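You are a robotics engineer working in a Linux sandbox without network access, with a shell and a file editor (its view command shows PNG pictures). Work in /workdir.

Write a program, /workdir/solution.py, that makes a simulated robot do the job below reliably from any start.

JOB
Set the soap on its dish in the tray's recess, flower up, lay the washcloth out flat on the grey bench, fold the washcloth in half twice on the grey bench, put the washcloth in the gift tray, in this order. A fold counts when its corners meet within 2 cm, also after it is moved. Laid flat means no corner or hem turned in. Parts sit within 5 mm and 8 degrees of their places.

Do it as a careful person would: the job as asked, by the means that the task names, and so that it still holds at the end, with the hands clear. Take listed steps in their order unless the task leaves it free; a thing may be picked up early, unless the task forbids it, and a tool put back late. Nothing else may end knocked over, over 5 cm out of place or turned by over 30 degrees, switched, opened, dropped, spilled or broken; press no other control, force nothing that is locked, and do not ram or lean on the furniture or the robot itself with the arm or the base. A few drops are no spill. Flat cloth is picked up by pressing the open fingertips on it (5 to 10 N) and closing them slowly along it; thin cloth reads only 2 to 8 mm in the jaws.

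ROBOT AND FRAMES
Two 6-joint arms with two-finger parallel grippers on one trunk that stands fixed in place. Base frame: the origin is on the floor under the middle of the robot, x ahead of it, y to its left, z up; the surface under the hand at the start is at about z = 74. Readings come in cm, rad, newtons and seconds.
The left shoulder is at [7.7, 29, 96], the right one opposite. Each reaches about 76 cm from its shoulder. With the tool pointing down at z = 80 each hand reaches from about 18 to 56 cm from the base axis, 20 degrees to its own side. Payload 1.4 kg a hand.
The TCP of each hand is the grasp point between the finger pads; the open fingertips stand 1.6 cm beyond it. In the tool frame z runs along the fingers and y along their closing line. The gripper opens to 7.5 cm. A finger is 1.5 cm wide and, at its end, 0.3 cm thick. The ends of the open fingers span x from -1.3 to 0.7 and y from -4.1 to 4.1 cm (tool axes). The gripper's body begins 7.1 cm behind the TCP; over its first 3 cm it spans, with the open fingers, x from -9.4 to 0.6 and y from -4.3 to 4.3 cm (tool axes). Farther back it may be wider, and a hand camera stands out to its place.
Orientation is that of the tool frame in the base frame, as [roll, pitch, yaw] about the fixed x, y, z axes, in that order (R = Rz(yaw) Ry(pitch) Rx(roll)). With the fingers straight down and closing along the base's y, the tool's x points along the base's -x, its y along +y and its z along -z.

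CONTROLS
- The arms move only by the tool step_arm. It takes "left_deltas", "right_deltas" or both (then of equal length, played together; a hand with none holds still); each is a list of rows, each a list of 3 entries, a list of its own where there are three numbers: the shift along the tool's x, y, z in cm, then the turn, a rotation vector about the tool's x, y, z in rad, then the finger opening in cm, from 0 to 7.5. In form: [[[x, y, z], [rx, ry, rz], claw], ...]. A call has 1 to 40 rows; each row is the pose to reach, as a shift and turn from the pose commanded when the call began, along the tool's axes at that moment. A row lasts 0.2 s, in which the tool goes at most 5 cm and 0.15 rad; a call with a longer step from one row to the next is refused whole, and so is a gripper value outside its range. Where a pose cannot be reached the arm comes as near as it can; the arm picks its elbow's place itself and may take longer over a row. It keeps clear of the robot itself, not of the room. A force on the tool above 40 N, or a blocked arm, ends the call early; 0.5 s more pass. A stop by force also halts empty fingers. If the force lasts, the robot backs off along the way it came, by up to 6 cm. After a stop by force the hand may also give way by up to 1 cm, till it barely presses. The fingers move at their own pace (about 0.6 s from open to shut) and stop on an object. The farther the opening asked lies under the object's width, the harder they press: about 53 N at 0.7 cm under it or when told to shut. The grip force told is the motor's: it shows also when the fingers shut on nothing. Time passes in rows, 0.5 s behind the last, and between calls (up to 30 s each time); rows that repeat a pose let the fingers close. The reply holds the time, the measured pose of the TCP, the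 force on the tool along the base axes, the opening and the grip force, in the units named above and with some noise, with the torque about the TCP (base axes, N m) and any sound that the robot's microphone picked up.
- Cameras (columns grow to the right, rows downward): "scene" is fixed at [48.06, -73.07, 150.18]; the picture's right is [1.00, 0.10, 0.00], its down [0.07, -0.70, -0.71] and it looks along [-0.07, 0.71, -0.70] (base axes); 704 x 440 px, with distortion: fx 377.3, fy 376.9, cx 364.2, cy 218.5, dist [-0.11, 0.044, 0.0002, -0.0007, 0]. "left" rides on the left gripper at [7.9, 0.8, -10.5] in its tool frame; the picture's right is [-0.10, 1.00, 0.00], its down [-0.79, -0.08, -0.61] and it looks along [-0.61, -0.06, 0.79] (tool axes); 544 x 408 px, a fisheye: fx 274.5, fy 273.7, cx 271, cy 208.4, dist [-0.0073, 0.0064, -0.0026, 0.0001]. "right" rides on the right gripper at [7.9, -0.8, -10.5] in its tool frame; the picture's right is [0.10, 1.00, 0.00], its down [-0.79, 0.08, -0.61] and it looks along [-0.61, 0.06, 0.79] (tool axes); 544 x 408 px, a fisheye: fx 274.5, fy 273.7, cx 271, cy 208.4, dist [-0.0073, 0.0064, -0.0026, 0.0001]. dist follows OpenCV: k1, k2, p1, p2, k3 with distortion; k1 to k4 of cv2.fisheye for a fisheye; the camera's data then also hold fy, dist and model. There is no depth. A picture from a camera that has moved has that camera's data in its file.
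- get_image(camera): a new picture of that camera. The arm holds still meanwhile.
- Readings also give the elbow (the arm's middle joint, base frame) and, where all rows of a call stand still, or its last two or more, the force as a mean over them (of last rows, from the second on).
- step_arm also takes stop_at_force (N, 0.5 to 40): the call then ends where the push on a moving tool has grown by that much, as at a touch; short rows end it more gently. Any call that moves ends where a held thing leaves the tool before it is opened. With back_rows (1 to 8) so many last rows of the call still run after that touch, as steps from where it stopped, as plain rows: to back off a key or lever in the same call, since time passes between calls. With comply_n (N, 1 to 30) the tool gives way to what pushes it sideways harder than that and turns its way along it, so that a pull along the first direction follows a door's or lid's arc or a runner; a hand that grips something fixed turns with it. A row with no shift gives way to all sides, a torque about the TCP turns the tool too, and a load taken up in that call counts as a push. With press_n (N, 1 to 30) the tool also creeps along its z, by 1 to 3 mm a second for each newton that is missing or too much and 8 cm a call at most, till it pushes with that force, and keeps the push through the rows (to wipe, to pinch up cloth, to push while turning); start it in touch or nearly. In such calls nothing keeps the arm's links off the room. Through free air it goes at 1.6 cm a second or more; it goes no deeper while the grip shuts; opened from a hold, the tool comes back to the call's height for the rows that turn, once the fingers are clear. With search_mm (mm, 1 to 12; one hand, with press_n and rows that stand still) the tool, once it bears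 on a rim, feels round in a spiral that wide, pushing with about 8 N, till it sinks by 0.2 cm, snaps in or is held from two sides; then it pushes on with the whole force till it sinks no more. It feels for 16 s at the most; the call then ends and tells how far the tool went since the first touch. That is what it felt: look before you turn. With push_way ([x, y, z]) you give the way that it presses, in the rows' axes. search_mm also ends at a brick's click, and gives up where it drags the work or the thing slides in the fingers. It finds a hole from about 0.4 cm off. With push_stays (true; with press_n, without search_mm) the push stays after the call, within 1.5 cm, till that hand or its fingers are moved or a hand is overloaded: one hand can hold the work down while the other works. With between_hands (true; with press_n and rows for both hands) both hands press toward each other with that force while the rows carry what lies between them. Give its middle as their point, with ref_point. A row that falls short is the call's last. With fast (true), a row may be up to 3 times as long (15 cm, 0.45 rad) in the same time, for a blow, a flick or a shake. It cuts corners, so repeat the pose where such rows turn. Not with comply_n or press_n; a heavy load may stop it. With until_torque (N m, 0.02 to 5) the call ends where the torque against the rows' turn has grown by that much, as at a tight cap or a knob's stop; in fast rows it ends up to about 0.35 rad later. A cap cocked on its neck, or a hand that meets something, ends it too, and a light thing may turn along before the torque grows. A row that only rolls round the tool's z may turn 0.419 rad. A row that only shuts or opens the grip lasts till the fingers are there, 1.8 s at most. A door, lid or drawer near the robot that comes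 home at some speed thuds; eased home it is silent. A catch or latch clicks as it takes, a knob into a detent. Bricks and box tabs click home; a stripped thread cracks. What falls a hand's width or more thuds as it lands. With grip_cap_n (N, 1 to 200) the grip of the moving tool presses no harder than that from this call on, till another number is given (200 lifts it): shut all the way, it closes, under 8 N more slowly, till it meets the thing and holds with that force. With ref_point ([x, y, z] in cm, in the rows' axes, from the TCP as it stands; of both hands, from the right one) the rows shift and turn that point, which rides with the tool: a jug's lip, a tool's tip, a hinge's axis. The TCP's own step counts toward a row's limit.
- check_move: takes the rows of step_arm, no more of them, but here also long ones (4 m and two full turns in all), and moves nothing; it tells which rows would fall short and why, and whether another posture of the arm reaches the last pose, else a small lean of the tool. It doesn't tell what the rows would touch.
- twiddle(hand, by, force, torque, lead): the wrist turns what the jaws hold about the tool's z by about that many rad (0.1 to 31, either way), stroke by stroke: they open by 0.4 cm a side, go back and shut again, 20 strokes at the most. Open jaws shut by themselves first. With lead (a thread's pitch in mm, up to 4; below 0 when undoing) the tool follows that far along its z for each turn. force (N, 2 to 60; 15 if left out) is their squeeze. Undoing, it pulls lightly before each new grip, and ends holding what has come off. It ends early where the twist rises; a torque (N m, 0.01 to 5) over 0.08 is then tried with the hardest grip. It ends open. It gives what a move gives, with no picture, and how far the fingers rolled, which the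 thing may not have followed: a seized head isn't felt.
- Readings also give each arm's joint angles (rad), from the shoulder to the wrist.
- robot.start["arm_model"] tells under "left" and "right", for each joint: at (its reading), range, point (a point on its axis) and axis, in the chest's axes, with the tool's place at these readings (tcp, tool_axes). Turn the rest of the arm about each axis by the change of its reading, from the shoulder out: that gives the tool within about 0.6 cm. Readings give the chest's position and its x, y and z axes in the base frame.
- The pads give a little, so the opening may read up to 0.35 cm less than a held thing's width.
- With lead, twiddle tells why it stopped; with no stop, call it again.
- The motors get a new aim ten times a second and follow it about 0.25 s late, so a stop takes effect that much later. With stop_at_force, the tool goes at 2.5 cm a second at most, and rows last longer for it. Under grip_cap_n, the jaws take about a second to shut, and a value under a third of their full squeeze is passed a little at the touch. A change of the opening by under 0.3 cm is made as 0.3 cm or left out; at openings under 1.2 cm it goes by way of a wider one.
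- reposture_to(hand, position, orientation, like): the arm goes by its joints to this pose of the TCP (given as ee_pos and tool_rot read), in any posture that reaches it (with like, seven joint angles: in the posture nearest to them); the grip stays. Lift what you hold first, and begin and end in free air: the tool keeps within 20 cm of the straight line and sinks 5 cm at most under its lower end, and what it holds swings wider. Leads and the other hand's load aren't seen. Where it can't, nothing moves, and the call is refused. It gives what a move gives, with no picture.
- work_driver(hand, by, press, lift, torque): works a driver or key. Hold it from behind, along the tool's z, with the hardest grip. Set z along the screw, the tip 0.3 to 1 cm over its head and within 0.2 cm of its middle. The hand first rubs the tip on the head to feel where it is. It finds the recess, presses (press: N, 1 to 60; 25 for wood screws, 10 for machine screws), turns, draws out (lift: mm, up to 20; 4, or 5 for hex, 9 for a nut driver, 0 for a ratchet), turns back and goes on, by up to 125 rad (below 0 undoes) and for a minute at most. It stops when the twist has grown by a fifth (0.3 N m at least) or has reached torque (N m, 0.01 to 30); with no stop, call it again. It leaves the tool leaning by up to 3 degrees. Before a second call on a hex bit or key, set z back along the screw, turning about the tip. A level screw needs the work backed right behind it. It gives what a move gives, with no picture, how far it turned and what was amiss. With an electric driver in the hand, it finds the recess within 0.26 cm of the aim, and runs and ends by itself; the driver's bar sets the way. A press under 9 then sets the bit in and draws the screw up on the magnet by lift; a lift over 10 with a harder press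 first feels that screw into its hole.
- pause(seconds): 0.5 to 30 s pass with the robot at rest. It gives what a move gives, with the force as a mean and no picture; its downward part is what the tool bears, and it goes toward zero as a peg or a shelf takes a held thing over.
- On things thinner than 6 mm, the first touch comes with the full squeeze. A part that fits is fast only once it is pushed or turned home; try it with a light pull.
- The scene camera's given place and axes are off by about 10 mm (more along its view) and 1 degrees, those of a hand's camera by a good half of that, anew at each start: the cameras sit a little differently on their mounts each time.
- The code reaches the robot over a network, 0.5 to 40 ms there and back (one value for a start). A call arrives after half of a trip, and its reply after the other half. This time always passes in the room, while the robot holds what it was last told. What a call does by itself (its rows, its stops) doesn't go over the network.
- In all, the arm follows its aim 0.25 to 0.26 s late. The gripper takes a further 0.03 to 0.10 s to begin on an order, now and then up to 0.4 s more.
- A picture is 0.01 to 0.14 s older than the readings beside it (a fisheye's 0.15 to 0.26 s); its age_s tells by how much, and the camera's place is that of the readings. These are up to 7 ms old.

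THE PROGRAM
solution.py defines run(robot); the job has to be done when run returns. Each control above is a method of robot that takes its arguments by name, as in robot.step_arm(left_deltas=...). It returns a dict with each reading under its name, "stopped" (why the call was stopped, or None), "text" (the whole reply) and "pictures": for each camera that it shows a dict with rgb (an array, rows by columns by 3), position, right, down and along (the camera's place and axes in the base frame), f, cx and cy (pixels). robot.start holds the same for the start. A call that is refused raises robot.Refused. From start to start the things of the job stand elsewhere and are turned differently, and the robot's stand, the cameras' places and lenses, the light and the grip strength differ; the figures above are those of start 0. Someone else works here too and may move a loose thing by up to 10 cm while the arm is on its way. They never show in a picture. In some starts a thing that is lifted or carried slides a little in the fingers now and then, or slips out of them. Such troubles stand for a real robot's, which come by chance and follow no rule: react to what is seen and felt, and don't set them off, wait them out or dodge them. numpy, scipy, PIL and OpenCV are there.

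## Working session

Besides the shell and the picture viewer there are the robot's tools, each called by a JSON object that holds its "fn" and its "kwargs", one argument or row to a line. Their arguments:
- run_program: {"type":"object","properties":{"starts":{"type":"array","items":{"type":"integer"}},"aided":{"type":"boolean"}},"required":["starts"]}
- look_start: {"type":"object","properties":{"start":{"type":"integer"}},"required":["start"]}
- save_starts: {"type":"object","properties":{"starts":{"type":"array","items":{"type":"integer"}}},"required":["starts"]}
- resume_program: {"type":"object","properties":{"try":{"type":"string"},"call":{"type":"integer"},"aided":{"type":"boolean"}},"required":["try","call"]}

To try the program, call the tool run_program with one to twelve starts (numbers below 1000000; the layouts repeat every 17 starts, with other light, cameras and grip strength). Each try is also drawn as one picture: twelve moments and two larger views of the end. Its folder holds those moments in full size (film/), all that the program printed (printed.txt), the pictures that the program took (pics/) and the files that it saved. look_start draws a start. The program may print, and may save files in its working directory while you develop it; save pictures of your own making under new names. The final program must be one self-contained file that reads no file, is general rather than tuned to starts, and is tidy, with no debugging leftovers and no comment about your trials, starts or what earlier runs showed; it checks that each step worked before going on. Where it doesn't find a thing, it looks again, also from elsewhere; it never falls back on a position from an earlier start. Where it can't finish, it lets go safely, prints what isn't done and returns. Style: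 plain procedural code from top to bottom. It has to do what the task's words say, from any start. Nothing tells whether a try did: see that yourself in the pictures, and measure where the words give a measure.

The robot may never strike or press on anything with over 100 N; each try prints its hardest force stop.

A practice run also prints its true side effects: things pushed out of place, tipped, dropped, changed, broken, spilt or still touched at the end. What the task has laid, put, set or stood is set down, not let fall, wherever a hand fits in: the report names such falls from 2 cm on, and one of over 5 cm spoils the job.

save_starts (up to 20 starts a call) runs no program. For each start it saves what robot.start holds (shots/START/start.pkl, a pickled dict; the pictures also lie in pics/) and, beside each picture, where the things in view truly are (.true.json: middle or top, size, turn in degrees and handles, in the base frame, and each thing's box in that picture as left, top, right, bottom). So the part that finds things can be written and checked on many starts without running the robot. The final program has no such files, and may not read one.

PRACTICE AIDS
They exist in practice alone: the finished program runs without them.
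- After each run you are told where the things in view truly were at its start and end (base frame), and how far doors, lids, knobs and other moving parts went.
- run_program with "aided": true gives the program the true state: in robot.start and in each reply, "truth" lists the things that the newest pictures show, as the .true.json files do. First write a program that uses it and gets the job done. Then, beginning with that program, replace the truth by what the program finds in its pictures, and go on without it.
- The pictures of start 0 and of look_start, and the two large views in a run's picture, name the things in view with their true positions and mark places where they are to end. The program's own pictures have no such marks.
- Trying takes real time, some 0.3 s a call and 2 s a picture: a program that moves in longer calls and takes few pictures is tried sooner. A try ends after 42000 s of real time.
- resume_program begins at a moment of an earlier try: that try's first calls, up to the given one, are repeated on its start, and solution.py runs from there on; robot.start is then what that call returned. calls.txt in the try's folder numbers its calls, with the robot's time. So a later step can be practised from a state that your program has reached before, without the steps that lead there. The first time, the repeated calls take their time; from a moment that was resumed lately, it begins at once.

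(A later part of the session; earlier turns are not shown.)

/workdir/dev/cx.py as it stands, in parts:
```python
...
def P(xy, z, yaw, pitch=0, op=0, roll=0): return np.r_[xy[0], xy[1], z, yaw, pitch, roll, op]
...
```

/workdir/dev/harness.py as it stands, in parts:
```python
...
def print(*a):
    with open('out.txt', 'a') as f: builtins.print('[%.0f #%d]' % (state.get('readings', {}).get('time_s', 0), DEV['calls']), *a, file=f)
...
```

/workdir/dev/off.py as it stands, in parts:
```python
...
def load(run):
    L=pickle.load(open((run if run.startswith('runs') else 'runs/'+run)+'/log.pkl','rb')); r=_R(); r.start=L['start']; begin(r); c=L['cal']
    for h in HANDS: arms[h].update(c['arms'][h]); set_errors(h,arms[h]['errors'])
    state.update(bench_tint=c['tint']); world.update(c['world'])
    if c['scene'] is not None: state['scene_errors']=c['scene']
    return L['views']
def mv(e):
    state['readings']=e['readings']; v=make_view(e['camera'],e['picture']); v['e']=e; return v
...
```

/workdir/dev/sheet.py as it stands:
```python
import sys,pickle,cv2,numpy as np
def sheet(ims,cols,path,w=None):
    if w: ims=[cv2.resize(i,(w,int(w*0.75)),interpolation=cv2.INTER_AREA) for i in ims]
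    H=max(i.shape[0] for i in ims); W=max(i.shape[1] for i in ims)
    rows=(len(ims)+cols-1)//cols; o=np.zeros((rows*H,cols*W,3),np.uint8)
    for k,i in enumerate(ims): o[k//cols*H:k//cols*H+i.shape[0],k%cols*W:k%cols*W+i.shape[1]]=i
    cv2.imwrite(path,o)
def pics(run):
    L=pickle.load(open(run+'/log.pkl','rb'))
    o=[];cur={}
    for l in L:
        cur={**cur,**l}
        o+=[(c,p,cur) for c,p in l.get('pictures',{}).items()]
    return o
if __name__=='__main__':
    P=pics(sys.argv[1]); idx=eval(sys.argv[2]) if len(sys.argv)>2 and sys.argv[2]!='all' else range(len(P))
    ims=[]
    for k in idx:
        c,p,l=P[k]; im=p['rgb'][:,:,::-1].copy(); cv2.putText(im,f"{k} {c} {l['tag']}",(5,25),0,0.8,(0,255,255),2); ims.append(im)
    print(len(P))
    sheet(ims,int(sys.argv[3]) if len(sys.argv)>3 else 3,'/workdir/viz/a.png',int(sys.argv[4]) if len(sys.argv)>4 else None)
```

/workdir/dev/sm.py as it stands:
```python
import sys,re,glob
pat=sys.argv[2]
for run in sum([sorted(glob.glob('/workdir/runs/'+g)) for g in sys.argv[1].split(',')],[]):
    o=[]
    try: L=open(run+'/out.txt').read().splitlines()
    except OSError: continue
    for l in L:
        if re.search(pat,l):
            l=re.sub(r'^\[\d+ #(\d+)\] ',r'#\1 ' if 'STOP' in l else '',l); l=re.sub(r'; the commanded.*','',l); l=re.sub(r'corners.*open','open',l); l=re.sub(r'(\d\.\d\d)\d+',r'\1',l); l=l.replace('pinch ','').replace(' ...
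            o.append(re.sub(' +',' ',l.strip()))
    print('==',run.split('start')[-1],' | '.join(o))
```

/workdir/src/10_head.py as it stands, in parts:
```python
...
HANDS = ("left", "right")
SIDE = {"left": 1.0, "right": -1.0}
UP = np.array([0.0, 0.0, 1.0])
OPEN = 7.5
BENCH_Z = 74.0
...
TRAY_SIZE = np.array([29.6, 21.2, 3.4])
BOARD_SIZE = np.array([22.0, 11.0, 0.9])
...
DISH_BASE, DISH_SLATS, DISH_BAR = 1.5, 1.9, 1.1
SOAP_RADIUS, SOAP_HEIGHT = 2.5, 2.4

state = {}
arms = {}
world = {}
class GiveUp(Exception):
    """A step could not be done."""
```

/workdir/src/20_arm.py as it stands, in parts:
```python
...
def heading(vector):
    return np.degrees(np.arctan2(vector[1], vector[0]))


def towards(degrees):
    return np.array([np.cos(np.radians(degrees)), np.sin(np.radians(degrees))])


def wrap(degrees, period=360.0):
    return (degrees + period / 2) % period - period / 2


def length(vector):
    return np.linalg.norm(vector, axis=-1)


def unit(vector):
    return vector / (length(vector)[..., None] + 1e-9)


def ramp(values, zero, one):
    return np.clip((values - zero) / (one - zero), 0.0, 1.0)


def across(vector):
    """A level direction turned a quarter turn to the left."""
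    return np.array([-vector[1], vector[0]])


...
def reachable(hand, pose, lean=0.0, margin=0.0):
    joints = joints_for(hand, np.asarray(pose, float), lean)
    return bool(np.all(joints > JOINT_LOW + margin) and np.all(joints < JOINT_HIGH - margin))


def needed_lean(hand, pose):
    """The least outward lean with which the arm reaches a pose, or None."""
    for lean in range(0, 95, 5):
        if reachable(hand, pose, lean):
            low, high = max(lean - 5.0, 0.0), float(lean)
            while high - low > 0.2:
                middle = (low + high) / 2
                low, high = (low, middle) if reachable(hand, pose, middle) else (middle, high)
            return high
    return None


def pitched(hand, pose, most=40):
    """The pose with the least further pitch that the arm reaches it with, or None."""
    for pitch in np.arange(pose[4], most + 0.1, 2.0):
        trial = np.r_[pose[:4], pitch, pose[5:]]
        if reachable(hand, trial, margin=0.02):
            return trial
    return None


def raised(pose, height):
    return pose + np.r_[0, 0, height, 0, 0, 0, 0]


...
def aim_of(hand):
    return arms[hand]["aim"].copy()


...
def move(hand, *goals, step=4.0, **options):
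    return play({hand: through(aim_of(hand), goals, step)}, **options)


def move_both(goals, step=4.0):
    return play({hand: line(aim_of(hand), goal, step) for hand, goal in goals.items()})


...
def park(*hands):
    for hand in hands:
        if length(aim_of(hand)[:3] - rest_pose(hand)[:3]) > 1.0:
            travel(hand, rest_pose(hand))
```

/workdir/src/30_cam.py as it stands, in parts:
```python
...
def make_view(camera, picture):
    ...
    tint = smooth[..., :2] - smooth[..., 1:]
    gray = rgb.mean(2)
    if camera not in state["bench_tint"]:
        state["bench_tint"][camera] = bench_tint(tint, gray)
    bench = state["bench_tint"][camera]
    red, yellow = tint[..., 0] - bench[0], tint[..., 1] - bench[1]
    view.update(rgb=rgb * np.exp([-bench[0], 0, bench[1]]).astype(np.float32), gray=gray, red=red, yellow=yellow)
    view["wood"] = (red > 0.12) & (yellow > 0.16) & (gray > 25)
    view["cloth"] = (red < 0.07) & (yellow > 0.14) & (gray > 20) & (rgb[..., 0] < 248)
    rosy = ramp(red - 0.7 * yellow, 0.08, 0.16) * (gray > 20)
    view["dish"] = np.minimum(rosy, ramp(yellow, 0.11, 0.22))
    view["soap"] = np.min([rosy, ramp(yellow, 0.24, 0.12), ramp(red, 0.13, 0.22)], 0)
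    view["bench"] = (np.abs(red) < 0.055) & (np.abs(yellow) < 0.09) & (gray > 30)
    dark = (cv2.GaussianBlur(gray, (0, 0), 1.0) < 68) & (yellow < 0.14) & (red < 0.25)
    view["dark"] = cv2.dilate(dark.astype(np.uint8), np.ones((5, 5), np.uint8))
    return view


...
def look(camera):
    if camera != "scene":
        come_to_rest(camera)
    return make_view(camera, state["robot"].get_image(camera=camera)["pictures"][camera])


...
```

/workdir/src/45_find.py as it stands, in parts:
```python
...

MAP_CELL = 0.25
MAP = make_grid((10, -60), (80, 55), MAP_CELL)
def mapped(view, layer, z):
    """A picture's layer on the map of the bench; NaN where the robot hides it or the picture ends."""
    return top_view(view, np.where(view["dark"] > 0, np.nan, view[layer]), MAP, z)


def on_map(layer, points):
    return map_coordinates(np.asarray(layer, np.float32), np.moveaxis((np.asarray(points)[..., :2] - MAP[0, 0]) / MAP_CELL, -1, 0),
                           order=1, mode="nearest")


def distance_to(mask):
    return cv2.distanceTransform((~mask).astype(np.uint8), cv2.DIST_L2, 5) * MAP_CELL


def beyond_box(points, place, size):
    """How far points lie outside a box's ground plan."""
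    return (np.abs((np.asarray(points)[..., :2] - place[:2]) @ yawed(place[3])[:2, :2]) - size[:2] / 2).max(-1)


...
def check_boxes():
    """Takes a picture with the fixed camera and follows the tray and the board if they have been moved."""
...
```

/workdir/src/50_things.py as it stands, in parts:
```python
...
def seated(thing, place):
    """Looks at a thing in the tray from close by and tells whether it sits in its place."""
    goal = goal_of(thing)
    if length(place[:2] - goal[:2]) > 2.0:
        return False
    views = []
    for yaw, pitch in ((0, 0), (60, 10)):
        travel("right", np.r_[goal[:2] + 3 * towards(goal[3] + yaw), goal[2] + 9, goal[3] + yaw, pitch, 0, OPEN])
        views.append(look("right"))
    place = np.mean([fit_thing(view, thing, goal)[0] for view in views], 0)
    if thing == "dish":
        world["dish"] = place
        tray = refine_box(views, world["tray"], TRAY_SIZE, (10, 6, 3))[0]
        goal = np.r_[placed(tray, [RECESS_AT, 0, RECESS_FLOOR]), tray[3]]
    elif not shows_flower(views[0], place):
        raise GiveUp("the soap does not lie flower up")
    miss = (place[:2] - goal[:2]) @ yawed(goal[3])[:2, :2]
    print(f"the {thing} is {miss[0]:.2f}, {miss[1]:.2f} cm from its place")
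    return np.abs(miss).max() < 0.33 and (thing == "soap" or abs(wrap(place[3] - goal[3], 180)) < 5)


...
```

```bash
cd /workdir && python3 - <<'E'
s=open('src/20_arm.py').read()
a=s.index('def needed_lean'); b=s.index('def pitched')
s=s[:a]+'''def needed_lean(hand, pose):
    """The least lean, outward or else inward, with which the arm reaches a pose, or None."""
    if reachable(hand, pose):
        return 0.0
    for lean in (*range(5, 95, 5), *range(-5, -35, -5)):
        if reachable(hand, pose, lean):
            short, enough = lean - 5.0 * np.sign(lean), float(lean)
            while abs(enough - short) > 0.2:
                middle = (short + enough) / 2
                short, enough = (short, middle) if reachable(hand, pose, middle) else (middle, enough)
            return enough
    return None


'''+s[b:]
s=s.replace('''def raised(pose, height):
''','''def pose_at(place, z, yaw, pitch=0.0, roll=0.0, opening=0.0):
    return np.r_[place[0], place[1], z, yaw, pitch, roll, opening]


def shifted(pose, shift):
    return pose + np.r_[shift, np.zeros(7 - len(shift))]


def raised(pose, height):
''').replace("return pose + np.r_[0, 0, height, 0, 0, 0, 0]","return shifted(pose, UP * height)")
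open('src/20_arm.py','w').write(s)
s=open('src/10_head.py').read()
s=s.replace('''SOAP_RADIUS, SOAP_HEIGHT = 2.5, 2.4
''','''SOAP_RADIUS, SOAP_HEIGHT = 2.5, 2.4
CLOTH_SIDE, CLOTH_LAYER = 29.3, 0.28
''').replace('''    """A step could not be done."""
''','''    """A step could not be done."""


class Mishap(Exception):
    """The cloth did not come out as meant and has to be taken up anew."""
''')
open('src/10_head.py','w').write(s)
s=open('src/45_find.py').read()
s=s.replace("MAP_CELL = 0.25","MAP_CELL = 0.2")
open('src/45_find.py','w').write(s)
s=open('src/30_cam.py').read()
s=s.replace('''    view["cloth"] = (red < 0.07) & (yellow > 0.14) & (gray > 20) & (rgb[..., 0] < 248)
''','''    view["cloth"] = ramp(yellow, 0.07, 0.22) * (red < 0.08) * (gray > 20) * (rgb[..., 0] < 248)
''').replace('''    dark = (cv2.GaussianBlur(gray, (0, 0), 1.0) < 68) & (yellow < 0.14) & (red < 0.25)
''','''    level = cv2.GaussianBlur(gray, (0, 0), 1.0)
    dark = (level < 68) & (yellow < 0.14) & (red < 0.25) & ((cv2.GaussianBlur(red, (0, 0), 1.5) > 0.04) | (level < 30))
''')
open('src/30_cam.py','w').write(s)
E
cat > src/60_cloth.py <<'E'

# ---------------------------------------------------------------- seeing the cloth

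CLOTH_Z = BENCH_Z + CLOTH_LAYER
OUTLINE_STEP = 0.25


def cloth_shape(views, z=CLOTH_Z):
    """The cloth's silhouette on a level: its middle, area and outline, and where that outline is truly seen."""
    layers = np.array([mapped(view, "cloth", z) for view in views])
    known = np.isfinite(layers).sum(0)
    mask = (np.nansum(layers, 0) > 0.55 * known) & (known > 0) & (MAP[..., 0] > world["front"] - 4)
    mask = cv2.morphologyEx(mask.astype(np.uint8), cv2.MORPH_CLOSE, np.ones((3, 3), np.uint8))
    count, labels, stats, _ = cv2.connectedComponentsWithStats(mask)
    if count < 2 or stats[1:, cv2.CC_STAT_AREA].max() * MAP_CELL ** 2 < 25:
        return None
    mask = labels == 1 + stats[1:, cv2.CC_STAT_AREA].argmax()
    contour = max(cv2.findContours(mask.astype(np.uint8), cv2.RETR_EXTERNAL, cv2.CHAIN_APPROX_NONE)[0], key=len)[:, 0]
    points = gaussian_filter1d(MAP[contour[:, 1], contour[:, 0]], 1.5, axis=0, mode="wrap")
    way = np.r_[0, np.cumsum(length(np.diff(points, axis=0)))]
    points = np.array([np.interp(np.arange(0, way[-1], OUTLINE_STEP), way, column) for column in points.T]).T
    area = cv2.contourArea(points.astype(np.float32), oriented=True)
    points = points if area > 0 else points[::-1]
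    tangents = unit(np.roll(points, -2, 0) - np.roll(points, 2, 0))
    points = points + MAP_CELL / 2 * tangents @ [[0, -1], [1, 0]]
    return {"points": points, "tangents": tangents, "seen": on_map(distance_to(known == 0), points) > 0.6,
            "middle": MAP[mask].mean(0), "area": abs(area), "mask": mask}


def seen_shape(views, z=CLOTH_Z):
    shape = cloth_shape(views, z)
    if shape is None:
        raise Mishap("the washcloth is not where it was expected")
    return shape


def bends(shape, reach=4.0):
    """At each point of the outline: the angle it makes, the way inward, and how crooked its two edges are."""
    points, steps = shape["points"], int(reach / OUTLINE_STEP)
    edges, crooked, seen = [], 0.0, shape["seen"].copy()
    for sense in (-1, 1):
        near, far = np.roll(points, 3 * sense, 0), np.roll(points, steps * sense, 0)
        edges.append(unit(far - near))
        for i in range(steps):
            off = np.roll(points, i * sense, 0) - near
            crooked = np.maximum(crooked, np.abs(off[:, 0] * edges[-1][:, 1] - off[:, 1] * edges[-1][:, 0]))
            seen &= np.roll(shape["seen"], i * sense)
    angles = (heading(edges[1].T) - heading(edges[0].T)) % 360
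    return angles, unit(edges[0] + edges[1]), np.where(seen, crooked, 9.0)


def farthest(shape, way):
    return shape["points"][np.argmax(shape["points"] @ way)]


def fit_corner(shape, corner, ways, span=7.0):
    """Meets the lines of the two edges that leave a corner along these ways. None if they are not seen."""
    for reach in (2.5, 1.0, 0.5):
        lines = []
        for way in ways:
            along, off = (shape["points"] - corner) @ way, (shape["points"] - corner) @ across(way)
            near = (shape["seen"] & (along > 1.2) & (along < span) & (np.abs(off) < reach + 0.1 * along)
                    & (np.abs(shape["tangents"] @ way) > 0.8))
            if near.sum() < 8:
                return None
            slope, shift = np.polyfit(along[near], off[near], 1)
            lines.append((corner + shift * across(way), unit(way + np.clip(slope, -0.35, 0.35) * across(way))))
        (first, first_way), (second, second_way) = lines
        corner = first + first_way * np.linalg.lstsq(np.c_[first_way, -second_way], second - first, rcond=None)[0][0]
    return corner


def fit_sheet(shape):
    """The four corners of a silhouette that is about a rectangle: near left, near right, far right, far left."""
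    middle, _, turn = cv2.minAreaRect(shape["points"].astype(np.float32))
    ahead = towards(wrap(turn, 90))
    corners = []
    for forth, aside in ((-1, 1), (-1, -1), (1, -1), (1, 1)):
        ways = -forth * ahead, -aside * across(ahead)
        tip = farthest(shape, -ways[0] - ways[1])
        corner = fit_corner(shape, tip, ways)
        corners.append(tip if corner is None or length(corner - tip) > 3 else corner)
    return np.array(corners)


def sheet_axes(corners):
    """The way ahead and the way to the left along a sheet's edges."""
    ahead = corners[2] + corners[3] - corners[0] - corners[1]
    left = corners[0] + corners[3] - corners[1] - corners[2]
    ahead = unit(ahead - across(left))
    return ahead, across(ahead)


def sheet_faults(shape, corners):
    """A sheet's sides (left, near, right, far), and how far its silhouette strays from their outline."""
    outline = corners.astype(np.float32)
    strays = [abs(cv2.pointPolygonTest(outline, tuple(point), True)) for point in shape["points"][shape["seen"]]]
    blunt = max(length(shape["points"] - corner).min() for corner in corners)
    return length(corners - np.roll(corners, 1, 0)), max(strays), blunt


def look_down(place, z=CLOTH_Z):
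    """Looks at the cloth about a place with both hands' cameras, and gives its silhouette."""
    x, y = np.clip(place[0] - 7, 26, 52), np.clip(place[1], -30, 18)
    for hand in HANDS:
        if aim_of(hand)[2] < 86:
            move(hand, raised(aim_of(hand), 86 - aim_of(hand)[2]))
    move_both({hand: pose_at([x, max(y + 14 * SIDE[hand], -14 + 13 * SIDE[hand]) if hand == "left" else y - 14], 102, 0, opening=OPEN)
               for hand in HANDS})
    return cloth_shape([look(hand) for hand in HANDS], z)


def find_cloth():
    """The cloth's silhouette, wherever it lies."""
    park(*HANDS)
    shape = cloth_shape([check_boxes()], BENCH_Z + 1.5)
    for place in ([] if shape is None else [shape["middle"]]) + [(45, 0), (45, -25), (58, 10)]:
        shape = look_down(place)
        if shape is not None and length(shape["middle"] - place) > 8:
            shape = look_down(shape["middle"])
        if shape is not None:
            return shape
    raise GiveUp("the washcloth was not found")


def lane():
    """The y of the middle of the bare strip between the tray and the board."""
    near = world["front"] + 2 < MAP[..., 0]
    near &= MAP[..., 0] < max(world["front"] + 34, 57)
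    right = MAP[near & (beyond_box(MAP, world["tray"], TRAY_SIZE) < 0), 1].max()
    board = np.zeros_like(near) if world["board"] is None else beyond_box(MAP, world["board"], BOARD_SIZE) < 0
    left = MAP[near & board & (MAP[..., 1] > right), 1].min(initial=right + 42)
    return max((left + right) / 2, right + CLOTH_SIDE / 2 + 1.5)
E
cat > dev/b7.py <<'E'
import sys,json; sys.path.insert(0,'/workdir/dev')
from off import *
ims=[]
for run in sorted(glob.glob('runs/009*'))+['runs/008_start10']:
    if 'start20' in run: continue
    V=load(run); world['tray'][3]=wrap(world['tray'][3],180); world['front']=V[0]['truth']['grey bench']['top'][0]-41; o=[run[-7:],'lane %.1f'%lane()]
    for e in V:
        v=mv(e); C=np.array(e['truth']['washcloth']['own_corners'])[:,:2]
        if e['tag'] in('heap','offset','kite'):
            sh=cloth_shape([v]); ang,inw,cr=bends(sh); P=sh['points']
            sc=-np.abs(ang-88)/20-cr/0.25+length(P-sh['middle'])/5
            i=sc.argmax(); o.append('%s miss%.1f a%.0f c%.2f s%.1f|2nd %.1f'%(e['tag'],length(C-P[i]).min(),ang[i],cr[i],sc[i],sc[length(P-P[i])>3].max()))
        if e['tag'] in('flat','flat2'):
            sh=cloth_shape([v]); K=fit_sheet(sh); s,st,bl=sheet_faults(sh,K)
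            o.append('\n     %s %s stray%.1f blunt%.1f area%.2f open%.2f miss%s'%(e['tag'],s.round(1),st,bl,sh['area']/29.3**2,e['truth']['washcloth']['lies_open'],np.array([length(C-k).min() for k in K]).round(1)))
    print(*o)
E
python3 dev/b7.py
```

```text
_start0 lane -0.3 heap miss2.2 a104 c0.09 s1.4|2nd 0.6 kite miss0.5 a84 c0.30 s3.1|2nd 0.9 offset miss0.2 a96 c0.25 s1.5|2nd 0.2 
     flat [28.2 28.3 29.3 29.8] stray1.9 blunt0.7 area0.97 open0.97 miss[0.8 0.5 0.6 0.2]
start26 lane -4.7 heap miss0.2 a83 c0.35 s1.2|2nd 0.1 kite miss0.2 a82 c0.34 s3.1|2nd 0.5 offset miss0.1 a94 c0.28 s1.5|2nd -0.7 
     flat [26.7 28.1 25.5 30.6] stray1.2 blunt0.4 area0.88 open0.88 miss[0.7 0.2 3.  1.6] 
     flat2 [29.7 29.3 26.3 29.3] stray1.4 blunt0.5 area0.96 open0.94 miss[0.1 0.7 2.3 0.1]
_start3 lane -1.2 heap miss1.8 a110 c0.18 s0.6|2nd 0.2 kite miss9.3 a88 c0.23 s1.0|2nd 1.0 offset miss6.8 a74 c0.43 s0.8|2nd 0.8
start37 lane -1.1 heap miss8.9 a84 c0.39 s0.9|2nd 0.5 kite miss0.2 a84 c0.38 s3.4|2nd 1.5 offset miss0.4 a93 c0.25 s1.6|2nd 1.6 
     flat [28.9 26.4 29.1 29.3] stray1.6 blunt0.9 area0.95 open0.94 miss[0.8 0.3 2.2 0.2] 
     flat2 [29.5 29.  28.4 27.2] stray1.8 blunt0.4 area0.99 open0.98 miss[0.1 0.3 1.8 0.1]
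start43 lane -4.9 heap miss0.3 a84 c0.33 s1.3|2nd 0.0 kite miss0.4 a84 c0.25 s3.7|2nd 0.5 offset miss0.2 a102 c0.25 s1.1|2nd -1.6 
     flat [29.  27.1 27.7 29.6] stray1.2 blunt0.6 area0.95 open0.95 miss[0.3 1.1 0.4 0.4]
start54 lane -1.1 heap miss1.2 a110 c0.10 s1.0|2nd 0.7 kite miss5.0 a86 c0.33 s2.5|2nd 0.3 offset miss0.2 a94 c0.25 s1.9|2nd -0.1 
     flat [28.5 24.3 29.2 29.9] stray2.2 blunt0.9 area0.92 open0.91 miss[0.7 0.2 2.3 0.1] 
     flat2 [29.1 27.7 28.9 30.1] stray0.8 blunt0.5 area0.98 open0.97 miss[0.4 0.2 0.3 0.1]
start60 lane -4.7 heap miss0.2 a81 c0.38 s1.2|2nd 0.7 kite miss13.6 a176 c0.12 s0.4|2nd -0.7 offset miss6.5 a90 c0.36 s1.9|2nd 1.4 
     flat [29.2 28.2 28.9 28.5] stray1.2 blunt0.7 area0.98 open0.97 miss[0.9 0.2 1.6 0.1] 
     flat2 [29.1 28.6 29.  30. ] stray0.4 blunt0.6 area0.98 open0.98 miss[0.5 0.2 0.4 0.3]
_start9 lane -4.9 heap miss0.4 a82 c0.27 s1.7|2nd 0.8 kite miss0.6 a83 c0.28 s3.5|2nd 0.6 offset miss0.1 a96 c0.27 s2.2|2nd -0.3 
     flat [25.6 24.1 24.2 31.1] stray1.3 blunt0.3 area0.82 open0.84 miss[4.  0.4 2.9 2.2] 
     flat2 [28.8 25.8 26.  29.1] stray2.3 blunt0.9 area0.91 open0.96 miss[3.8 0.9 2.2 0.2]
start10 lane 2.0 heap miss0.1 a84 c0.34 s1.3|2nd 0.7 kite miss12.1 a174 c0.11 s0.5|2nd -0.3 offset miss1.4 a82 c0.39 s1.9|2nd 1.7 
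     flat [29.8 27.7 26.6 28.9] stray2.9 blunt0.7 area0.98 open0.96 miss[0.7 0.4 2.9 0.2]
```

{"fn": "run_program", "kwargs": {
  "starts": [0,1,2,4,5,6,7,8,11,12,14,15],
  "aided": true
}}

```text
start 0: the program ran to its end; ended at 157 s after 112 calls; force stops 0; side effects: none; picture: runs/010_start0/film.png
truly, at the start (base frame, cm): wooden gift tray middle [55.9, -31.4, 75.7], turned 173.0 degrees; soap dish middle [54.0, 34.5, 76.1], turned -3.0 degrees; round soap middle [48.8, 8.3, 75.2], turned -11.0 degrees; washcloth middle [52.7, -4.7, 76.4], its own corners [[55.6, 1.1, 74.3], [46.8, -4.0, 74.3], [49.0, -19.6, 75.3], [58.9, 1.4, 74.3]], 31% lying open; grey bench top [73.5, -3.5, 74.0], turned -90.0 degrees; gift tray top [60.1, -31.9, 74.6], turned 173.0 degrees; dish board middle [53.7, 29.5, 74.4], turned -93.0 degrees
truly, at the end (base frame, cm): wooden gift tray middle [56.5, -31.3, 75.7], turned 173.0 degrees; soap dish middle [46.3, -29.8, 78.0], turned -7.0 degrees; round soap middle [46.2, -29.8, 79.9], turned 7.0 degrees; washcloth middle [52.7, -4.7, 76.4], its own corners [[55.6, 1.1, 74.3], [46.8, -4.0, 74.3], [49.1, -19.4, 75.4], [58.9, 1.4, 74.3]], 31% lying open; grey bench top [73.5, -3.5, 74.0], turned -90.0 degrees; gift tray top [60.7, -31.8, 74.6], turned 173.0 degrees; dish board middle [53.7, 29.5, 74.4], turned -93.0 degrees

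start 1: the program ran to its end; ended at 566 s after 307 calls; force stops 0; side effects: none; picture: runs/010_start1/film.png
truly, at the start (base frame, cm): wooden gift tray middle [48.1, -35.5, 75.7], turned -165.0 degrees; soap dish middle [41.1, 28.8, 76.1], turned 26.0 degrees; round soap middle [43.8, 6.3, 75.2], turned -45.0 degrees; washcloth middle [47.6, -9.8, 76.5], its own corners [[50.6, -3.9, 74.3], [41.8, -9.0, 74.3], [44.0, -25.2, 74.3], [53.5, -3.6, 74.3]], 31% lying open; grey bench top [68.5, -8.5, 74.0], turned -90.0 degrees; gift tray top [52.2, -34.4, 74.6], turned -165.0 degrees; dish board middle [43.3, 24.3, 74.4], turned -64.0 degrees
truly, at the end (base frame, cm): wooden gift tray middle [48.0, -35.5, 75.7], turned -165.0 degrees; soap dish middle [40.7, -39.3, 78.6], turned 18.0 degrees; round soap middle [43.8, 6.3, 75.2], turned -45.0 degrees; washcloth middle [47.6, -9.8, 76.4], its own corners [[50.6, -4.0, 74.3], [41.8, -9.0, 74.3], [44.0, -25.2, 74.3], [53.5, -3.6, 74.3]], 31% lying open; grey bench top [68.5, -8.5, 74.0], turned -90.0 degrees; gift tray top [52.0, -34.5, 74.6], turned -165.0 degrees; dish board middle [43.3, 24.3, 74.4], turned -64.0 degrees

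start 2: the program ran to its end; ended at 96 s after 76 calls; force stops 0; side effects: soap dish is still touched; face cloth is still touched; picture: runs/010_start2/film.png
truly, at the start (base frame, cm): wooden gift tray middle [38.8, -30.9, 75.7], turned -178.0 degrees; soap dish middle [24.8, 25.7, 75.2], turned 171.0 degrees; round soap middle [33.9, 10.5, 75.2], turned 24.0 degrees; washcloth middle [37.7, -4.8, 76.4], its own corners [[40.6, 1.1, 74.3], [31.8, -4.0, 74.3], [34.0, -20.1, 74.3], [43.7, 1.4, 74.3]], 31% lying open; grey bench top [58.5, -3.5, 74.0], turned -90.0 degrees; gift tray top [43.0, -30.7, 74.6], turned -178.0 degrees; dish board middle [37.6, 27.9, 74.4], turned -90.0 degrees
truly, at the end (base frame, cm): wooden gift tray middle [38.8, -30.9, 75.7], turned -178.0 degrees; soap dish middle [47.4, 6.0, 76.6], turned 149.0 degrees; round soap middle [49.9, 2.2, 75.2], turned 35.0 degrees; washcloth middle [38.8, -5.5, 76.1], its own corners [[41.8, 0.2, 74.5], [32.2, -3.7, 74.3], [33.8, -20.1, 74.3], [48.2, -0.1, 74.3]], 33% lying open; grey bench top [58.5, -3.5, 74.0], turned -90.0 degrees; gift tray top [43.0, -30.7, 74.6], turned -178.0 degrees; dish board middle [37.6, 27.9, 74.4], turned -90.0 degrees

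start 4: the program ran to its end; ended at 304 s after 218 calls; force stops 0; side effects: none; picture: runs/010_start4/film.png
truly, at the start (base frame, cm): wooden gift tray middle [47.8, -22.1, 75.7], turned 168.0 degrees; soap dish middle [34.8, 17.0, 75.2], turned 14.0 degrees; round soap middle [57.7, 13.0, 75.2], turned -32.0 degrees; washcloth middle [47.7, 5.2, 76.4], its own corners [[50.6, 11.1, 74.3], [41.8, 6.0, 74.3], [44.1, -10.1, 74.3], [53.6, 11.4, 74.3]], 31% lying open; grey bench top [68.5, 6.5, 74.0], turned -90.0 degrees; gift tray top [51.9, -23.0, 74.6], turned 168.0 degrees; dish board middle [49.6, 40.5, 74.4], turned -87.0 degrees
truly, at the end (base frame, cm): wooden gift tray middle [47.6, -21.9, 75.7], turned 168.0 degrees; soap dish middle [37.8, -19.6, 78.4], turned 167.0 degrees; round soap middle [37.7, -19.4, 80.2], turned -42.0 degrees; washcloth middle [47.7, 5.2, 76.4], its own corners [[50.6, 11.1, 74.3], [41.8, 6.0, 74.3], [44.0, -10.0, 74.3], [53.6, 11.4, 74.3]], 31% lying open; grey bench top [68.5, 6.5, 74.0], turned -90.0 degrees; gift tray top [51.7, -22.8, 74.6], turned 168.0 degrees; dish board middle [49.6, 40.5, 74.4], turned -87.0 degrees

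start 5: the program ran to its end; ended at 189 s after 143 calls; force stops 0; side effects: none; picture: runs/010_start5/film.png
truly, at the start (base frame, cm): wooden gift tray middle [47.5, -31.5, 75.7], turned 180.0 degrees; soap dish middle [33.9, 2.8, 75.2], turned -65.0 degrees; round soap middle [45.5, 14.5, 75.2], turned 127.0 degrees; washcloth middle [47.6, 0.2, 76.5], its own corners [[50.6, 6.0, 74.3], [41.8, 1.0, 74.3], [44.0, -15.2, 74.3], [53.5, 6.4, 74.3]], 31% lying open; grey bench top [68.5, 1.5, 74.0], turned -90.0 degrees; gift tray top [51.7, -31.5, 74.6], turned 180.0 degrees; dish board middle [43.2, 34.8, 74.4], turned -84.0 degrees
truly, at the end (base frame, cm): wooden gift tray middle [47.5, -31.5, 75.7], turned 180.0 degrees; soap dish middle [37.4, -31.7, 78.0], turned 0.0 degrees; round soap middle [37.5, -31.6, 79.9], turned 124.0 degrees; washcloth middle [47.7, 0.3, 76.4], its own corners [[50.6, 6.0, 74.3], [41.8, 1.0, 74.3], [44.0, -15.2, 74.3], [53.5, 6.3, 74.3]], 32% lying open; grey bench top [68.5, 1.5, 74.0], turned -90.0 degrees; gift tray top [51.7, -31.5, 74.6], turned 180.0 degrees; dish board middle [43.2, 34.8, 74.4], turned -84.0 degrees

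start 6: the program ran to its end; ended at 196 s after 130 calls; force stops 0; side effects: none; picture: runs/010_start6/film.png
truly, at the start (base frame, cm): wooden gift tray middle [57.9, -40.1, 75.7], turned -172.0 degrees; soap dish middle [40.2, 8.6, 75.2], turned -4.0 degrees; round soap middle [40.2, -2.3, 75.2], turned -119.0 degrees; washcloth middle [52.6, -14.8, 76.5], its own corners [[55.6, -9.0, 74.3], [46.8, -14.0, 74.3], [49.0, -30.2, 74.3], [58.5, -8.6, 74.3]], 31% lying open; grey bench top [73.5, -13.5, 74.0], turned -90.0 degrees; gift tray top [62.1, -39.6, 74.6], turned -172.0 degrees; dish board middle [55.6, 19.5, 74.4], turned -114.0 degrees
truly, at the end (base frame, cm): wooden gift tray middle [57.9, -40.1, 75.7], turned -172.0 degrees; soap dish middle [47.5, -41.5, 78.0], turned -172.0 degrees; round soap middle [47.6, -41.4, 79.9], turned -124.0 degrees; washcloth middle [52.6, -14.8, 76.4], its own corners [[55.6, -8.9, 74.3], [46.8, -14.0, 74.3], [49.0, -30.2, 74.3], [58.5, -8.6, 74.3]], 31% lying open; grey bench top [73.5, -13.5, 74.0], turned -90.0 degrees; gift tray top [62.0, -39.6, 74.6], turned -172.0 degrees; dish board middle [55.6, 19.5, 74.4], turned -114.0 degrees

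start 7: the program ran to its end; ended at 209 s after 133 calls; force stops 0; side effects: none; picture: runs/010_start7/film.png
truly, at the start (base frame, cm): wooden gift tray middle [42.2, -22.2, 75.7], turned 174.0 degrees; soap dish middle [26.8, 30.0, 75.2], turned 0.0 degrees; round soap middle [47.6, 16.7, 75.2], turned -77.0 degrees; washcloth middle [37.6, 5.2, 76.5], its own corners [[40.6, 11.1, 74.3], [31.8, 6.0, 74.3], [34.0, -10.2, 74.3], [43.5, 11.4, 74.3]], 31% lying open; grey bench top [58.5, 6.5, 74.0], turned -90.0 degrees; gift tray top [46.4, -22.6, 74.6], turned 174.0 degrees; dish board middle [40.7, 37.0, 74.4], turned -77.0 degrees
truly, at the end (base frame, cm): wooden gift tray middle [43.9, -22.5, 75.7], turned 173.0 degrees; soap dish middle [33.5, -21.2, 78.0], turned -7.0 degrees; round soap middle [23.4, -11.0, 75.2], turned -77.0 degrees; washcloth middle [37.6, 5.2, 76.5], its own corners [[40.6, 11.1, 74.3], [31.8, 6.0, 74.3], [34.0, -10.2, 74.3], [43.5, 11.4, 74.3]], 31% lying open; grey bench top [58.5, 6.5, 74.0], turned -90.0 degrees; gift tray top [48.1, -23.0, 74.6], turned 173.0 degrees

start 8: the program ran to its end; ended at 216 s after 144 calls; force stops 0; side effects: none; picture: runs/010_start8/film.png
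truly, at the start (base frame, cm): wooden gift tray middle [53.7, -40.6, 75.7], turned -158.0 degrees; soap dish middle [63.4, -11.6, 75.2], turned -41.0 degrees; round soap middle [36.4, 17.1, 75.2], turned 96.0 degrees; washcloth middle [47.6, -14.8, 76.5], its own corners [[50.6, -9.0, 74.3], [41.8, -14.0, 74.3], [44.0, -30.2, 74.3], [53.5, -8.6, 74.3]], 31% lying open; grey bench top [68.5, -13.5, 74.0], turned -90.0 degrees; gift tray top [57.6, -39.1, 74.6], turned -158.0 degrees; dish board middle [50.9, 17.8, 74.4], turned -72.0 degrees
truly, at the end (base frame, cm): wooden gift tray middle [53.5, -40.6, 75.7], turned -158.0 degrees; soap dish middle [43.9, -44.4, 78.0], turned -159.0 degrees; round soap middle [43.8, -44.5, 79.9], turned 21.0 degrees; washcloth middle [47.6, -14.8, 76.5], its own corners [[50.6, -8.9, 74.3], [41.8, -14.0, 74.3], [44.0, -30.2, 74.3], [53.5, -8.6, 74.3]], 31% lying open; grey bench top [68.5, -13.5, 74.0], turned -90.0 degrees; gift tray top [57.4, -39.1, 74.6], turned -158.0 degrees; dish board middle [50.9, 17.8, 74.4], turned -72.0 degrees

start 11: the program ran to its end; ended at 229 s after 166 calls; force stops 0; side effects: none; picture: runs/010_start11/film.png
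truly, at the start (base frame, cm): wooden gift tray middle [47.2, -40.0, 75.7], turned -173.0 degrees; soap dish middle [44.2, 22.0, 76.1], turned -21.0 degrees; round soap middle [58.6, 6.1, 75.2], turned -20.0 degrees; washcloth middle [42.7, -14.8, 76.4], its own corners [[45.6, -8.9, 74.3], [36.8, -14.0, 74.3], [39.0, -30.1, 74.3], [48.7, -8.6, 74.3]], 31% lying open; grey bench top [63.5, -13.5, 74.0], turned -90.0 degrees; gift tray top [51.4, -39.5, 74.6], turned -173.0 degrees; dish board middle [42.4, 17.3, 74.4], turned -111.0 degrees
truly, at the end (base frame, cm): wooden gift tray middle [47.3, -40.1, 75.7], turned -172.0 degrees; soap dish middle [36.9, -41.6, 78.0], turned -172.0 degrees; round soap middle [37.0, -41.5, 79.9], turned -23.0 degrees; washcloth middle [42.7, -14.8, 76.4], its own corners [[45.6, -8.9, 74.3], [36.8, -14.0, 74.3], [39.0, -30.2, 74.3], [48.7, -8.6, 74.3]], 31% lying open; grey bench top [63.5, -13.5, 74.0], turned -90.0 degrees; gift tray top [51.4, -39.5, 74.6], turned -172.0 degrees; dish board middle [42.4, 17.3, 74.4], turned -111.0 degrees

start 12: the program ran to its end; ended at 267 s after 193 calls; force stops 0; side effects: none; picture: runs/010_start12/film.png
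truly, at the start (base frame, cm): wooden gift tray middle [52.8, -29.3, 75.7], turned 175.0 degrees; soap dish middle [41.0, 24.6, 75.2], turned 29.0 degrees; round soap middle [55.2, -9.3, 75.2], turned -111.0 degrees; washcloth middle [52.5, 0.2, 76.4], its own corners [[55.6, 6.0, 74.3], [46.8, 1.0, 74.3], [48.8, -15.3, 74.3], [61.9, 6.5, 74.4]], 32% lying open; grey bench top [73.5, 1.5, 74.0], turned -90.0 degrees; gift tray top [57.0, -29.7, 74.6], turned 175.0 degrees; dish board middle [55.6, 36.2, 74.4], turned -78.0 degrees
truly, at the end (base frame, cm): wooden gift tray middle [52.9, -29.2, 75.7], turned 175.0 degrees; soap dish middle [42.8, -28.4, 78.0], turned 175.0 degrees; round soap middle [42.7, -28.5, 79.9], turned -110.0 degrees; washcloth middle [46.8, 10.8, 76.1], its own corners [[46.1, 17.0, 74.3], [42.1, 10.7, 74.9], [40.1, -0.1, 74.3], [50.0, 5.3, 74.3]], 26% lying open; grey bench top [73.5, 1.5, 74.0], turned -90.0 degrees; gift tray top [57.1, -29.5, 74.6], turned 175.0 degrees; dish board middle [55.6, 36.2, 74.4], turned -78.0 degrees

start 14: the program ran to its end; ended at 374 s after 239 calls; force stops 0; side effects: none; picture: runs/010_start14/film.png
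truly, at the start (base frame, cm): wooden gift tray middle [50.7, -36.1, 75.7], turned -172.0 degrees; soap dish middle [63.9, 6.8, 75.2], turned -166.0 degrees; round soap middle [34.2, -3.4, 75.2], turned -62.0 degrees; washcloth middle [47.6, -9.8, 76.5], its own corners [[50.6, -3.9, 74.3], [41.8, -9.0, 74.3], [44.0, -25.2, 74.3], [53.5, -3.6, 74.3]], 31% lying open; grey bench top [68.5, -8.5, 74.0], turned -90.0 degrees; gift tray top [54.9, -35.5, 74.6], turned -172.0 degrees; dish board middle [47.6, 24.5, 74.4], turned -71.0 degrees
truly, at the end (base frame, cm): wooden gift tray middle [50.6, -36.3, 75.7], turned -172.0 degrees; soap dish middle [40.5, -37.9, 78.0], turned -172.0 degrees; round soap middle [40.5, -37.9, 79.9], turned -68.0 degrees; washcloth middle [47.6, -9.8, 76.5], its own corners [[50.6, -3.9, 74.3], [41.8, -9.0, 74.3], [44.0, -25.2, 74.3], [53.5, -3.6, 74.3]], 31% lying open; grey bench top [68.5, -8.5, 74.0], turned -90.0 degrees; gift tray top [54.8, -35.7, 74.6], turned -172.0 degrees; dish board middle [47.6, 24.5, 74.4], turned -71.0 degrees

start 15: the program ran to its end; ended at 278 s after 201 calls; force stops 0; side effects: none; picture: runs/010_start15/film.png
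truly, at the start (base frame, cm): wooden gift tray middle [47.9, -33.1, 75.7], turned 169.0 degrees; soap dish middle [47.6, 32.2, 76.1], turned -29.0 degrees; round soap middle [58.5, -4.0, 75.2], turned 144.0 degrees; washcloth middle [42.6, -4.8, 76.5], its own corners [[45.6, 1.1, 74.3], [36.8, -4.0, 74.3], [39.0, -20.2, 74.3], [48.5, 1.4, 74.3]], 31% lying open; grey bench top [63.5, -3.5, 74.0], turned -90.0 degrees; gift tray top [52.0, -33.9, 74.6], turned 169.0 degrees; dish board middle [45.2, 27.9, 74.4], turned -119.0 degrees
truly, at the end (base frame, cm): wooden gift tray middle [47.9, -33.2, 75.7], turned 169.0 degrees; soap dish middle [37.9, -31.2, 78.0], turned -11.0 degrees; round soap middle [38.0, -31.3, 79.9], turned 141.0 degrees; washcloth middle [42.6, -4.8, 76.4], its own corners [[45.6, 1.1, 74.3], [36.8, -4.0, 74.3], [39.0, -20.2, 74.3], [48.5, 1.4, 74.3]], 31% lying open; grey bench top [63.5, -3.5, 74.0], turned -90.0 degrees; gift tray top [52.0, -33.9, 74.6], turned 169.0 degrees; dish board middle [45.2, 27.9, 74.4], turned -119.0 degrees
```

```bash
cd /workdir; python3 dev/sm.py '010*' '.' | sed 's/\. plan_move/P/g; s/\. pick_up/U/g; s/\. set_down/D/g; s/ cm from its place//g; s/the //g; s/True/T/g; s/\.0\b//g' | cut -c1-1100
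```

```text
== 0 P dish (('left', 0), [40, 0, 74, -90]) | U left T 5.54 | D left T 7.5 | P dish (('right', 0), [46, -30.3, 76.9, -7.1]) | U right T 5.54 | D right T 7.5 | dish is -0.05, 0.15 | RESULT dish [0.04, 0.25] 76.8 0 0 | P soap (('left', 0), [38.8, 0, 74, 0]) | U left T 4.75 | D left T 7.45 | P soap (('right', 0), [46.5, -30, 78.8, -7.3]) | U right T 4.77 | D right T 7.48 | soap is -0.11, 0.00 | RESULT soap [-0.06, 0.23] 78.7 0 14
== 1 P dish (('left', 0), [37.6, -2.4, 74, -90]) | U left T 5.55 | D left T 7.47 | P dish (('right', 0), [40.8, -40.5, 76.9, 15.5]) | U right T 5.55 | D right T 7.47 | P dish (('right', 0), [40.8, -40.5, 76.9, 15.5]) | U right T 5.55 | D right T 7.5 | P dish (('right', 0), [40.8, -40.5, 76.9, 15.5]) | U right T 5.58 | D right T 7.5 | P dish (('right', 0), [40.8, -40.5, 76.9, 15.5]) | U right T 5.58 | D right T 7.47 | P dish (('right', 0), [40.8, -40.5, 76.9, 15.5]) | U right T 5.58 | D right T 7.47 | P dish (('right', 0), [40.8, -40.5, 76.9, 15.5]) | U right T 5.55 | D right T 7.47 | P dish (('right', 0), [40.8, -40.5, 76.9, 15.5]) | U right T 5.55 | D right T 7.47 | P dish (('right', 0), [40.8, -40.5, 76.9, 15.5]) | U right T 5.55 | D right T 7.47 | P dish (('right', 0), [40.8, -40.5, 76.9, 15.5]) | U right T 5.55 | D right T 7.5 | dish is 1.94, 3.60 | P dish (('right', 0), [40.8, -40.5, 76.9, 15.5]) | U right T 5.58 | D right T 7.44 | P dish (('right', 0), [40.8, -40.5, 76.9, 15.5]) | U right T 5.55 | D right T 7.5 | Traceback (most recent call last): | File "solution.py", line 171
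== 11 P dish (('left', 0), [29.2, -8.4, 74, -90]) | U left T 5.55 | D left T 7.44 | P dish (('right', 0), [36.7, -41.6, 76.9, 7.2]) | U right T 5.55 | D right T 7.51 | dish is -0.14, -0.29 | RESULT dish [-0.16, -0.04] 76.8 0 0 | P soap (('left', 30), [28, -8.4, 74, 0]) | U left T 4.74 | D left T 7.51 | P soap (('right', 0), [36.6, -42, 78.8, 7.9]) | U right T 4.77 | D right T 7.47 | soap is 0.13, 0.14 | RESULT soap [-0.04, 0.05] 78.7 0 -31
== 12 P dish (('left', 0), [40, 1.2, 74, -90]) | U left T 5.58 | D left T 7.49 | P dish (('right', 0), [42.6, -28.8, 76.9, -5.2]) | U right T 5.58 | D right T 7.45 | dish is 0.19, -0.05 | RESULT dish [0.22, -0.08] 76.8 0 0 | . right T 0.35 | P soap (('right', 24), [42.7, -28.8, 78.8, -4.7]) | U right T 4.76 | D right T 7.45 | soap is -0.06, -0.09 | RESULT soap [0.13, -0.19] 78.7 0 75
== 14 P dish None | . draw_nearer dish None | P dish None | . draw_nearer dish None | P dish None | . draw_nearer dish None | P dish (('left', 24), [35.2, 7.2, 74, -90]) | U left T 5.54 | D left T 7.51 | P dish (('right', 0), [40.3, -37.4, 76.9, 7.3]) | U right T 5.57 | #114 STOPPED set_down row 13 (right hand): held thing left tool | D right False 2.15 | P dish (('right', 0), [40.3, -37.4, 76.9, 7.3]) | U right T 5.54 | D right T 7.48 | dish is -0.04, -0.36 | P dish (('right', 0), [40.3, -37.4, 76.9, 7.3]) | U right T 5.54 | D right T 7.45 | dish is 0.71, -0.22 | P dish (('right', 0), [39.7, -37.6, 76.9, 7.3]) | U right T 5.6 | D right T 7.51 | dish is 0.18, -0.28 | RESULT dish [0.13, -0.18] 76.8 0 0 | P soap (('right', 0), [40.3, -37.9, 78.8, 8.1]) | U right T 4.78 | D right T 7.48 | soap is -0.00, -0.00 | RESULT soap [0.13, -0.18] 78.7 0 -76
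== 15 P dish (('left', 0), [29.2, -4.8, 74, -90]) | U left T 5.52 | D left T 7.52 | P dish (('right', 0), [37.4, -31.4, 76.9, -10.6]) | U right T 5.56 | D right T 7.44 | dish is -0.58, 0.16 | P dish (('right', 0), [37.4, -31.4, 76.9, -10.6]) | U right T 5.6 | D right T 7.48 | dish is 0.12, 0.01 | RESULT dish [0.15, 0.06] 76.8 0 0 | P soap (('right', 30), [37.7, -31.5, 78.8, -10.5]) | U right T 4.76 | D right T 7.48 | soap is -0.47, -0.22 | P soap (('right', 0), [37.7, -31.5, 78.8, -10.5]) | U right T 4.8 | D right T 7.52 | soap is 0.09, 0.04 | RESULT soap [0.27, -0.02] 78.7 0 -28
== 2 P dish (('left', 0), [24.4, -10.8, 74, -90]) | U left T 5.55 | Traceback (most recent call last): | File "solution.py", line 1719, in run | begin(r); exp(r) | ~~~^^^ | File "solution.py", line 1730, in exp | put_in_tray(thing); t = truth('wooden gift tray'); d = truth(n); y = wrap(t['yaw'], 180) | ~~~~~~~~~~~^^^^^^^ | File "solution.py", line 1144, in put_in_tray | if pick_up(hand, thing, place, pitch) and not set_down(hand, thing, stop, pitch, snug=hand == "right"): | ~~~~~~~~^^^^^^^^^^^^^^^^^^^^^^^^^^^^^^^^^^^^^^^^^^^^^^^^ | File "solution.py", line 1704, in g | r = f(*a, **k) | File "solution.py", line 1093, in set_down | settle(hand, holding_it_at(1), within=0.08 if snug else 0.3) | ~~~~~~^^^^^^^^^^^^^^^^^^^^^^^^^^^^^^^^^^^^^^^^^^^^^^^^^^^^^^^^ | File "solution.py", line 363, in settle | move(hand, aim_of(hand) + np.r_[0.8 * miss, 0, 0, 0, 0]) | ~~~~^^^^^^^^^^^^^^^^^^^^^^^^^^^^^^^^^^^^^^^^^^^^^^^^^^^^ | File "solution.py", line 336, in move | return play({hand: through(aim_of(hand), goals, step)}, **options) | File "solution.py", line 313, in play | commands = commands_for(p
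== 4 P dish (('left', 0), [35.2, -1.2, 74, -90]) | U left T 5.58 | D left T 7.45 | P dish (('right', 0), [37.5, -20, 76.9, -13.1]) | U right T 5.54 | D right T 7.49 | dish is -0.14, 0.34 | P dish (('right', 0), [37.5, -20, 76.9, -13.1]) | U right T 5.58 | D right T 7.45 | dish is 0.26, 0.10 | RESULT dish [0.29, 0.21] 76.8 6 -1 | P soap (('left', 24), [32.8, -3.6, 74, 0]) | U left T 4.8 | D left T 7.49 | P soap (('right', 0), [37.4, -19.8, 78.8, -12.8]) | U right T 4.76 | D right T 7.49 | soap is -0.11, 0.40 | P soap (('right', 0), [37.4, -19.8, 78.8, -12.8]) | U right T 4.8 | D right T 7.49 | soap is -0.07, 0.30 | RESULT soap [0.15, 0.39] 78.6 6 -30
== 5 P dish (('right', 0), [37.1, -31.5, 76.9, -0]) | U right T 5.55 | #78 STOPPED set_down row 6 (right hand): it sank and bears again, or is held from two sides | D right T 7.5 | dish is 0.11, -0.26 | RESULT dish [0.25, -0.2] 76.8 0 0 | P soap (('left', 0), [32.8, -6, 74, 0]) | U left T 4.77 | D left T 7.47 | P soap (('right', 0), [37.2, -31.7, 78.8, 0]) | U right T 4.73 | D right T 7.5 | soap is 0.15, 0.09 | RESULT soap [0.35, -0.1] 78.7 0 -56
== 6 P dish (('right', 18), [47.7, -41.6, 76.9, 7.3]) | U right T 5.51 | D right T 7.51 | dish is -0.03, 0.01 | RESULT dish [-0.14, 0.06] 76.8 0 0 | P soap (('right', 0), [47.4, -41.7, 78.8, 7.5]) | U right T 4.77 | D right T 7.47 | soap is 0.09, 0.01 | RESULT soap [-0.03, 0.15] 78.7 0 48
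== 7 P dish (('left', 0), [25.6, -3.6, 74, -90]) | U left T 5.54 | D left T 7.46 | P dish (('right', 0), [31.7, -21.1, 76.9, -6.3]) | U right T 5.54 | D right T 7.46 | dish is -0.12, 0.40 | P dish (('right', 0), [31.7, -21.1, 76.9, -6.3]) | U right T 5.57 | D right T 7.46 | dish is 0.56, 0.13 | P dish (('right', 0), [31.7, -21.1, 76.9, -6.3]) | U right T 5.65 | D right T 7.5 | dish is -0.18, -0.00 | RESULT dish [-0.13, 0.02] 76.8 0 0 | P soap (('left', 0), [23.2, -10.8, 74, 0]) | U left T 4.77 | D left T 7.48 | P soap (('right', 0), [33.2, -21.2, 78.8, -6.9]) | Traceback (most recent call last): | File "solution.py", line 1719, in run | begin(r); exp(r) | ~~~^^^ | File "solution.py", line 1730, in exp | put_in_tray(thing); t = truth('wooden gift tray'); d = truth(n); y = wrap(t['yaw'], 180) | ~~~~~~~~~~~^^^^^^^ | File "solution.py", line 1144, in put_in_tray | if pick_up(hand, thing, place, pitch) and not set_down(hand, thing, stop, pitch, snug=hand == "right"): | ~~~~~~~^^^^^^^^^^^^^^^^^^^^^^^^^^^ | File "solution.py", line 1704, in g | r = f(*a, **k) | File "solution.py", line 1036
== 8 P dish None | . draw_nearer dish None | P dish (('right', 30), [43.9, -44.7, 76.9, 21.9]) | U right T 5.52 | D right T 7.5 | dish is -0.03, -0.04 | RESULT dish [0.03, 0.07] 76.8 0 -1 | P soap (('right', 24), [43.5, -44.9, 78.8, 20.3]) | U right False 7.5 | P soap (('right', 0), [43.5, -44.9, 78.8, 20.3]) | U right T 4.74 | D right T 7.5 | soap is -0.05, 0.05 | RESULT soap [-0.1, 0.02] 78.7 0 -1
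```

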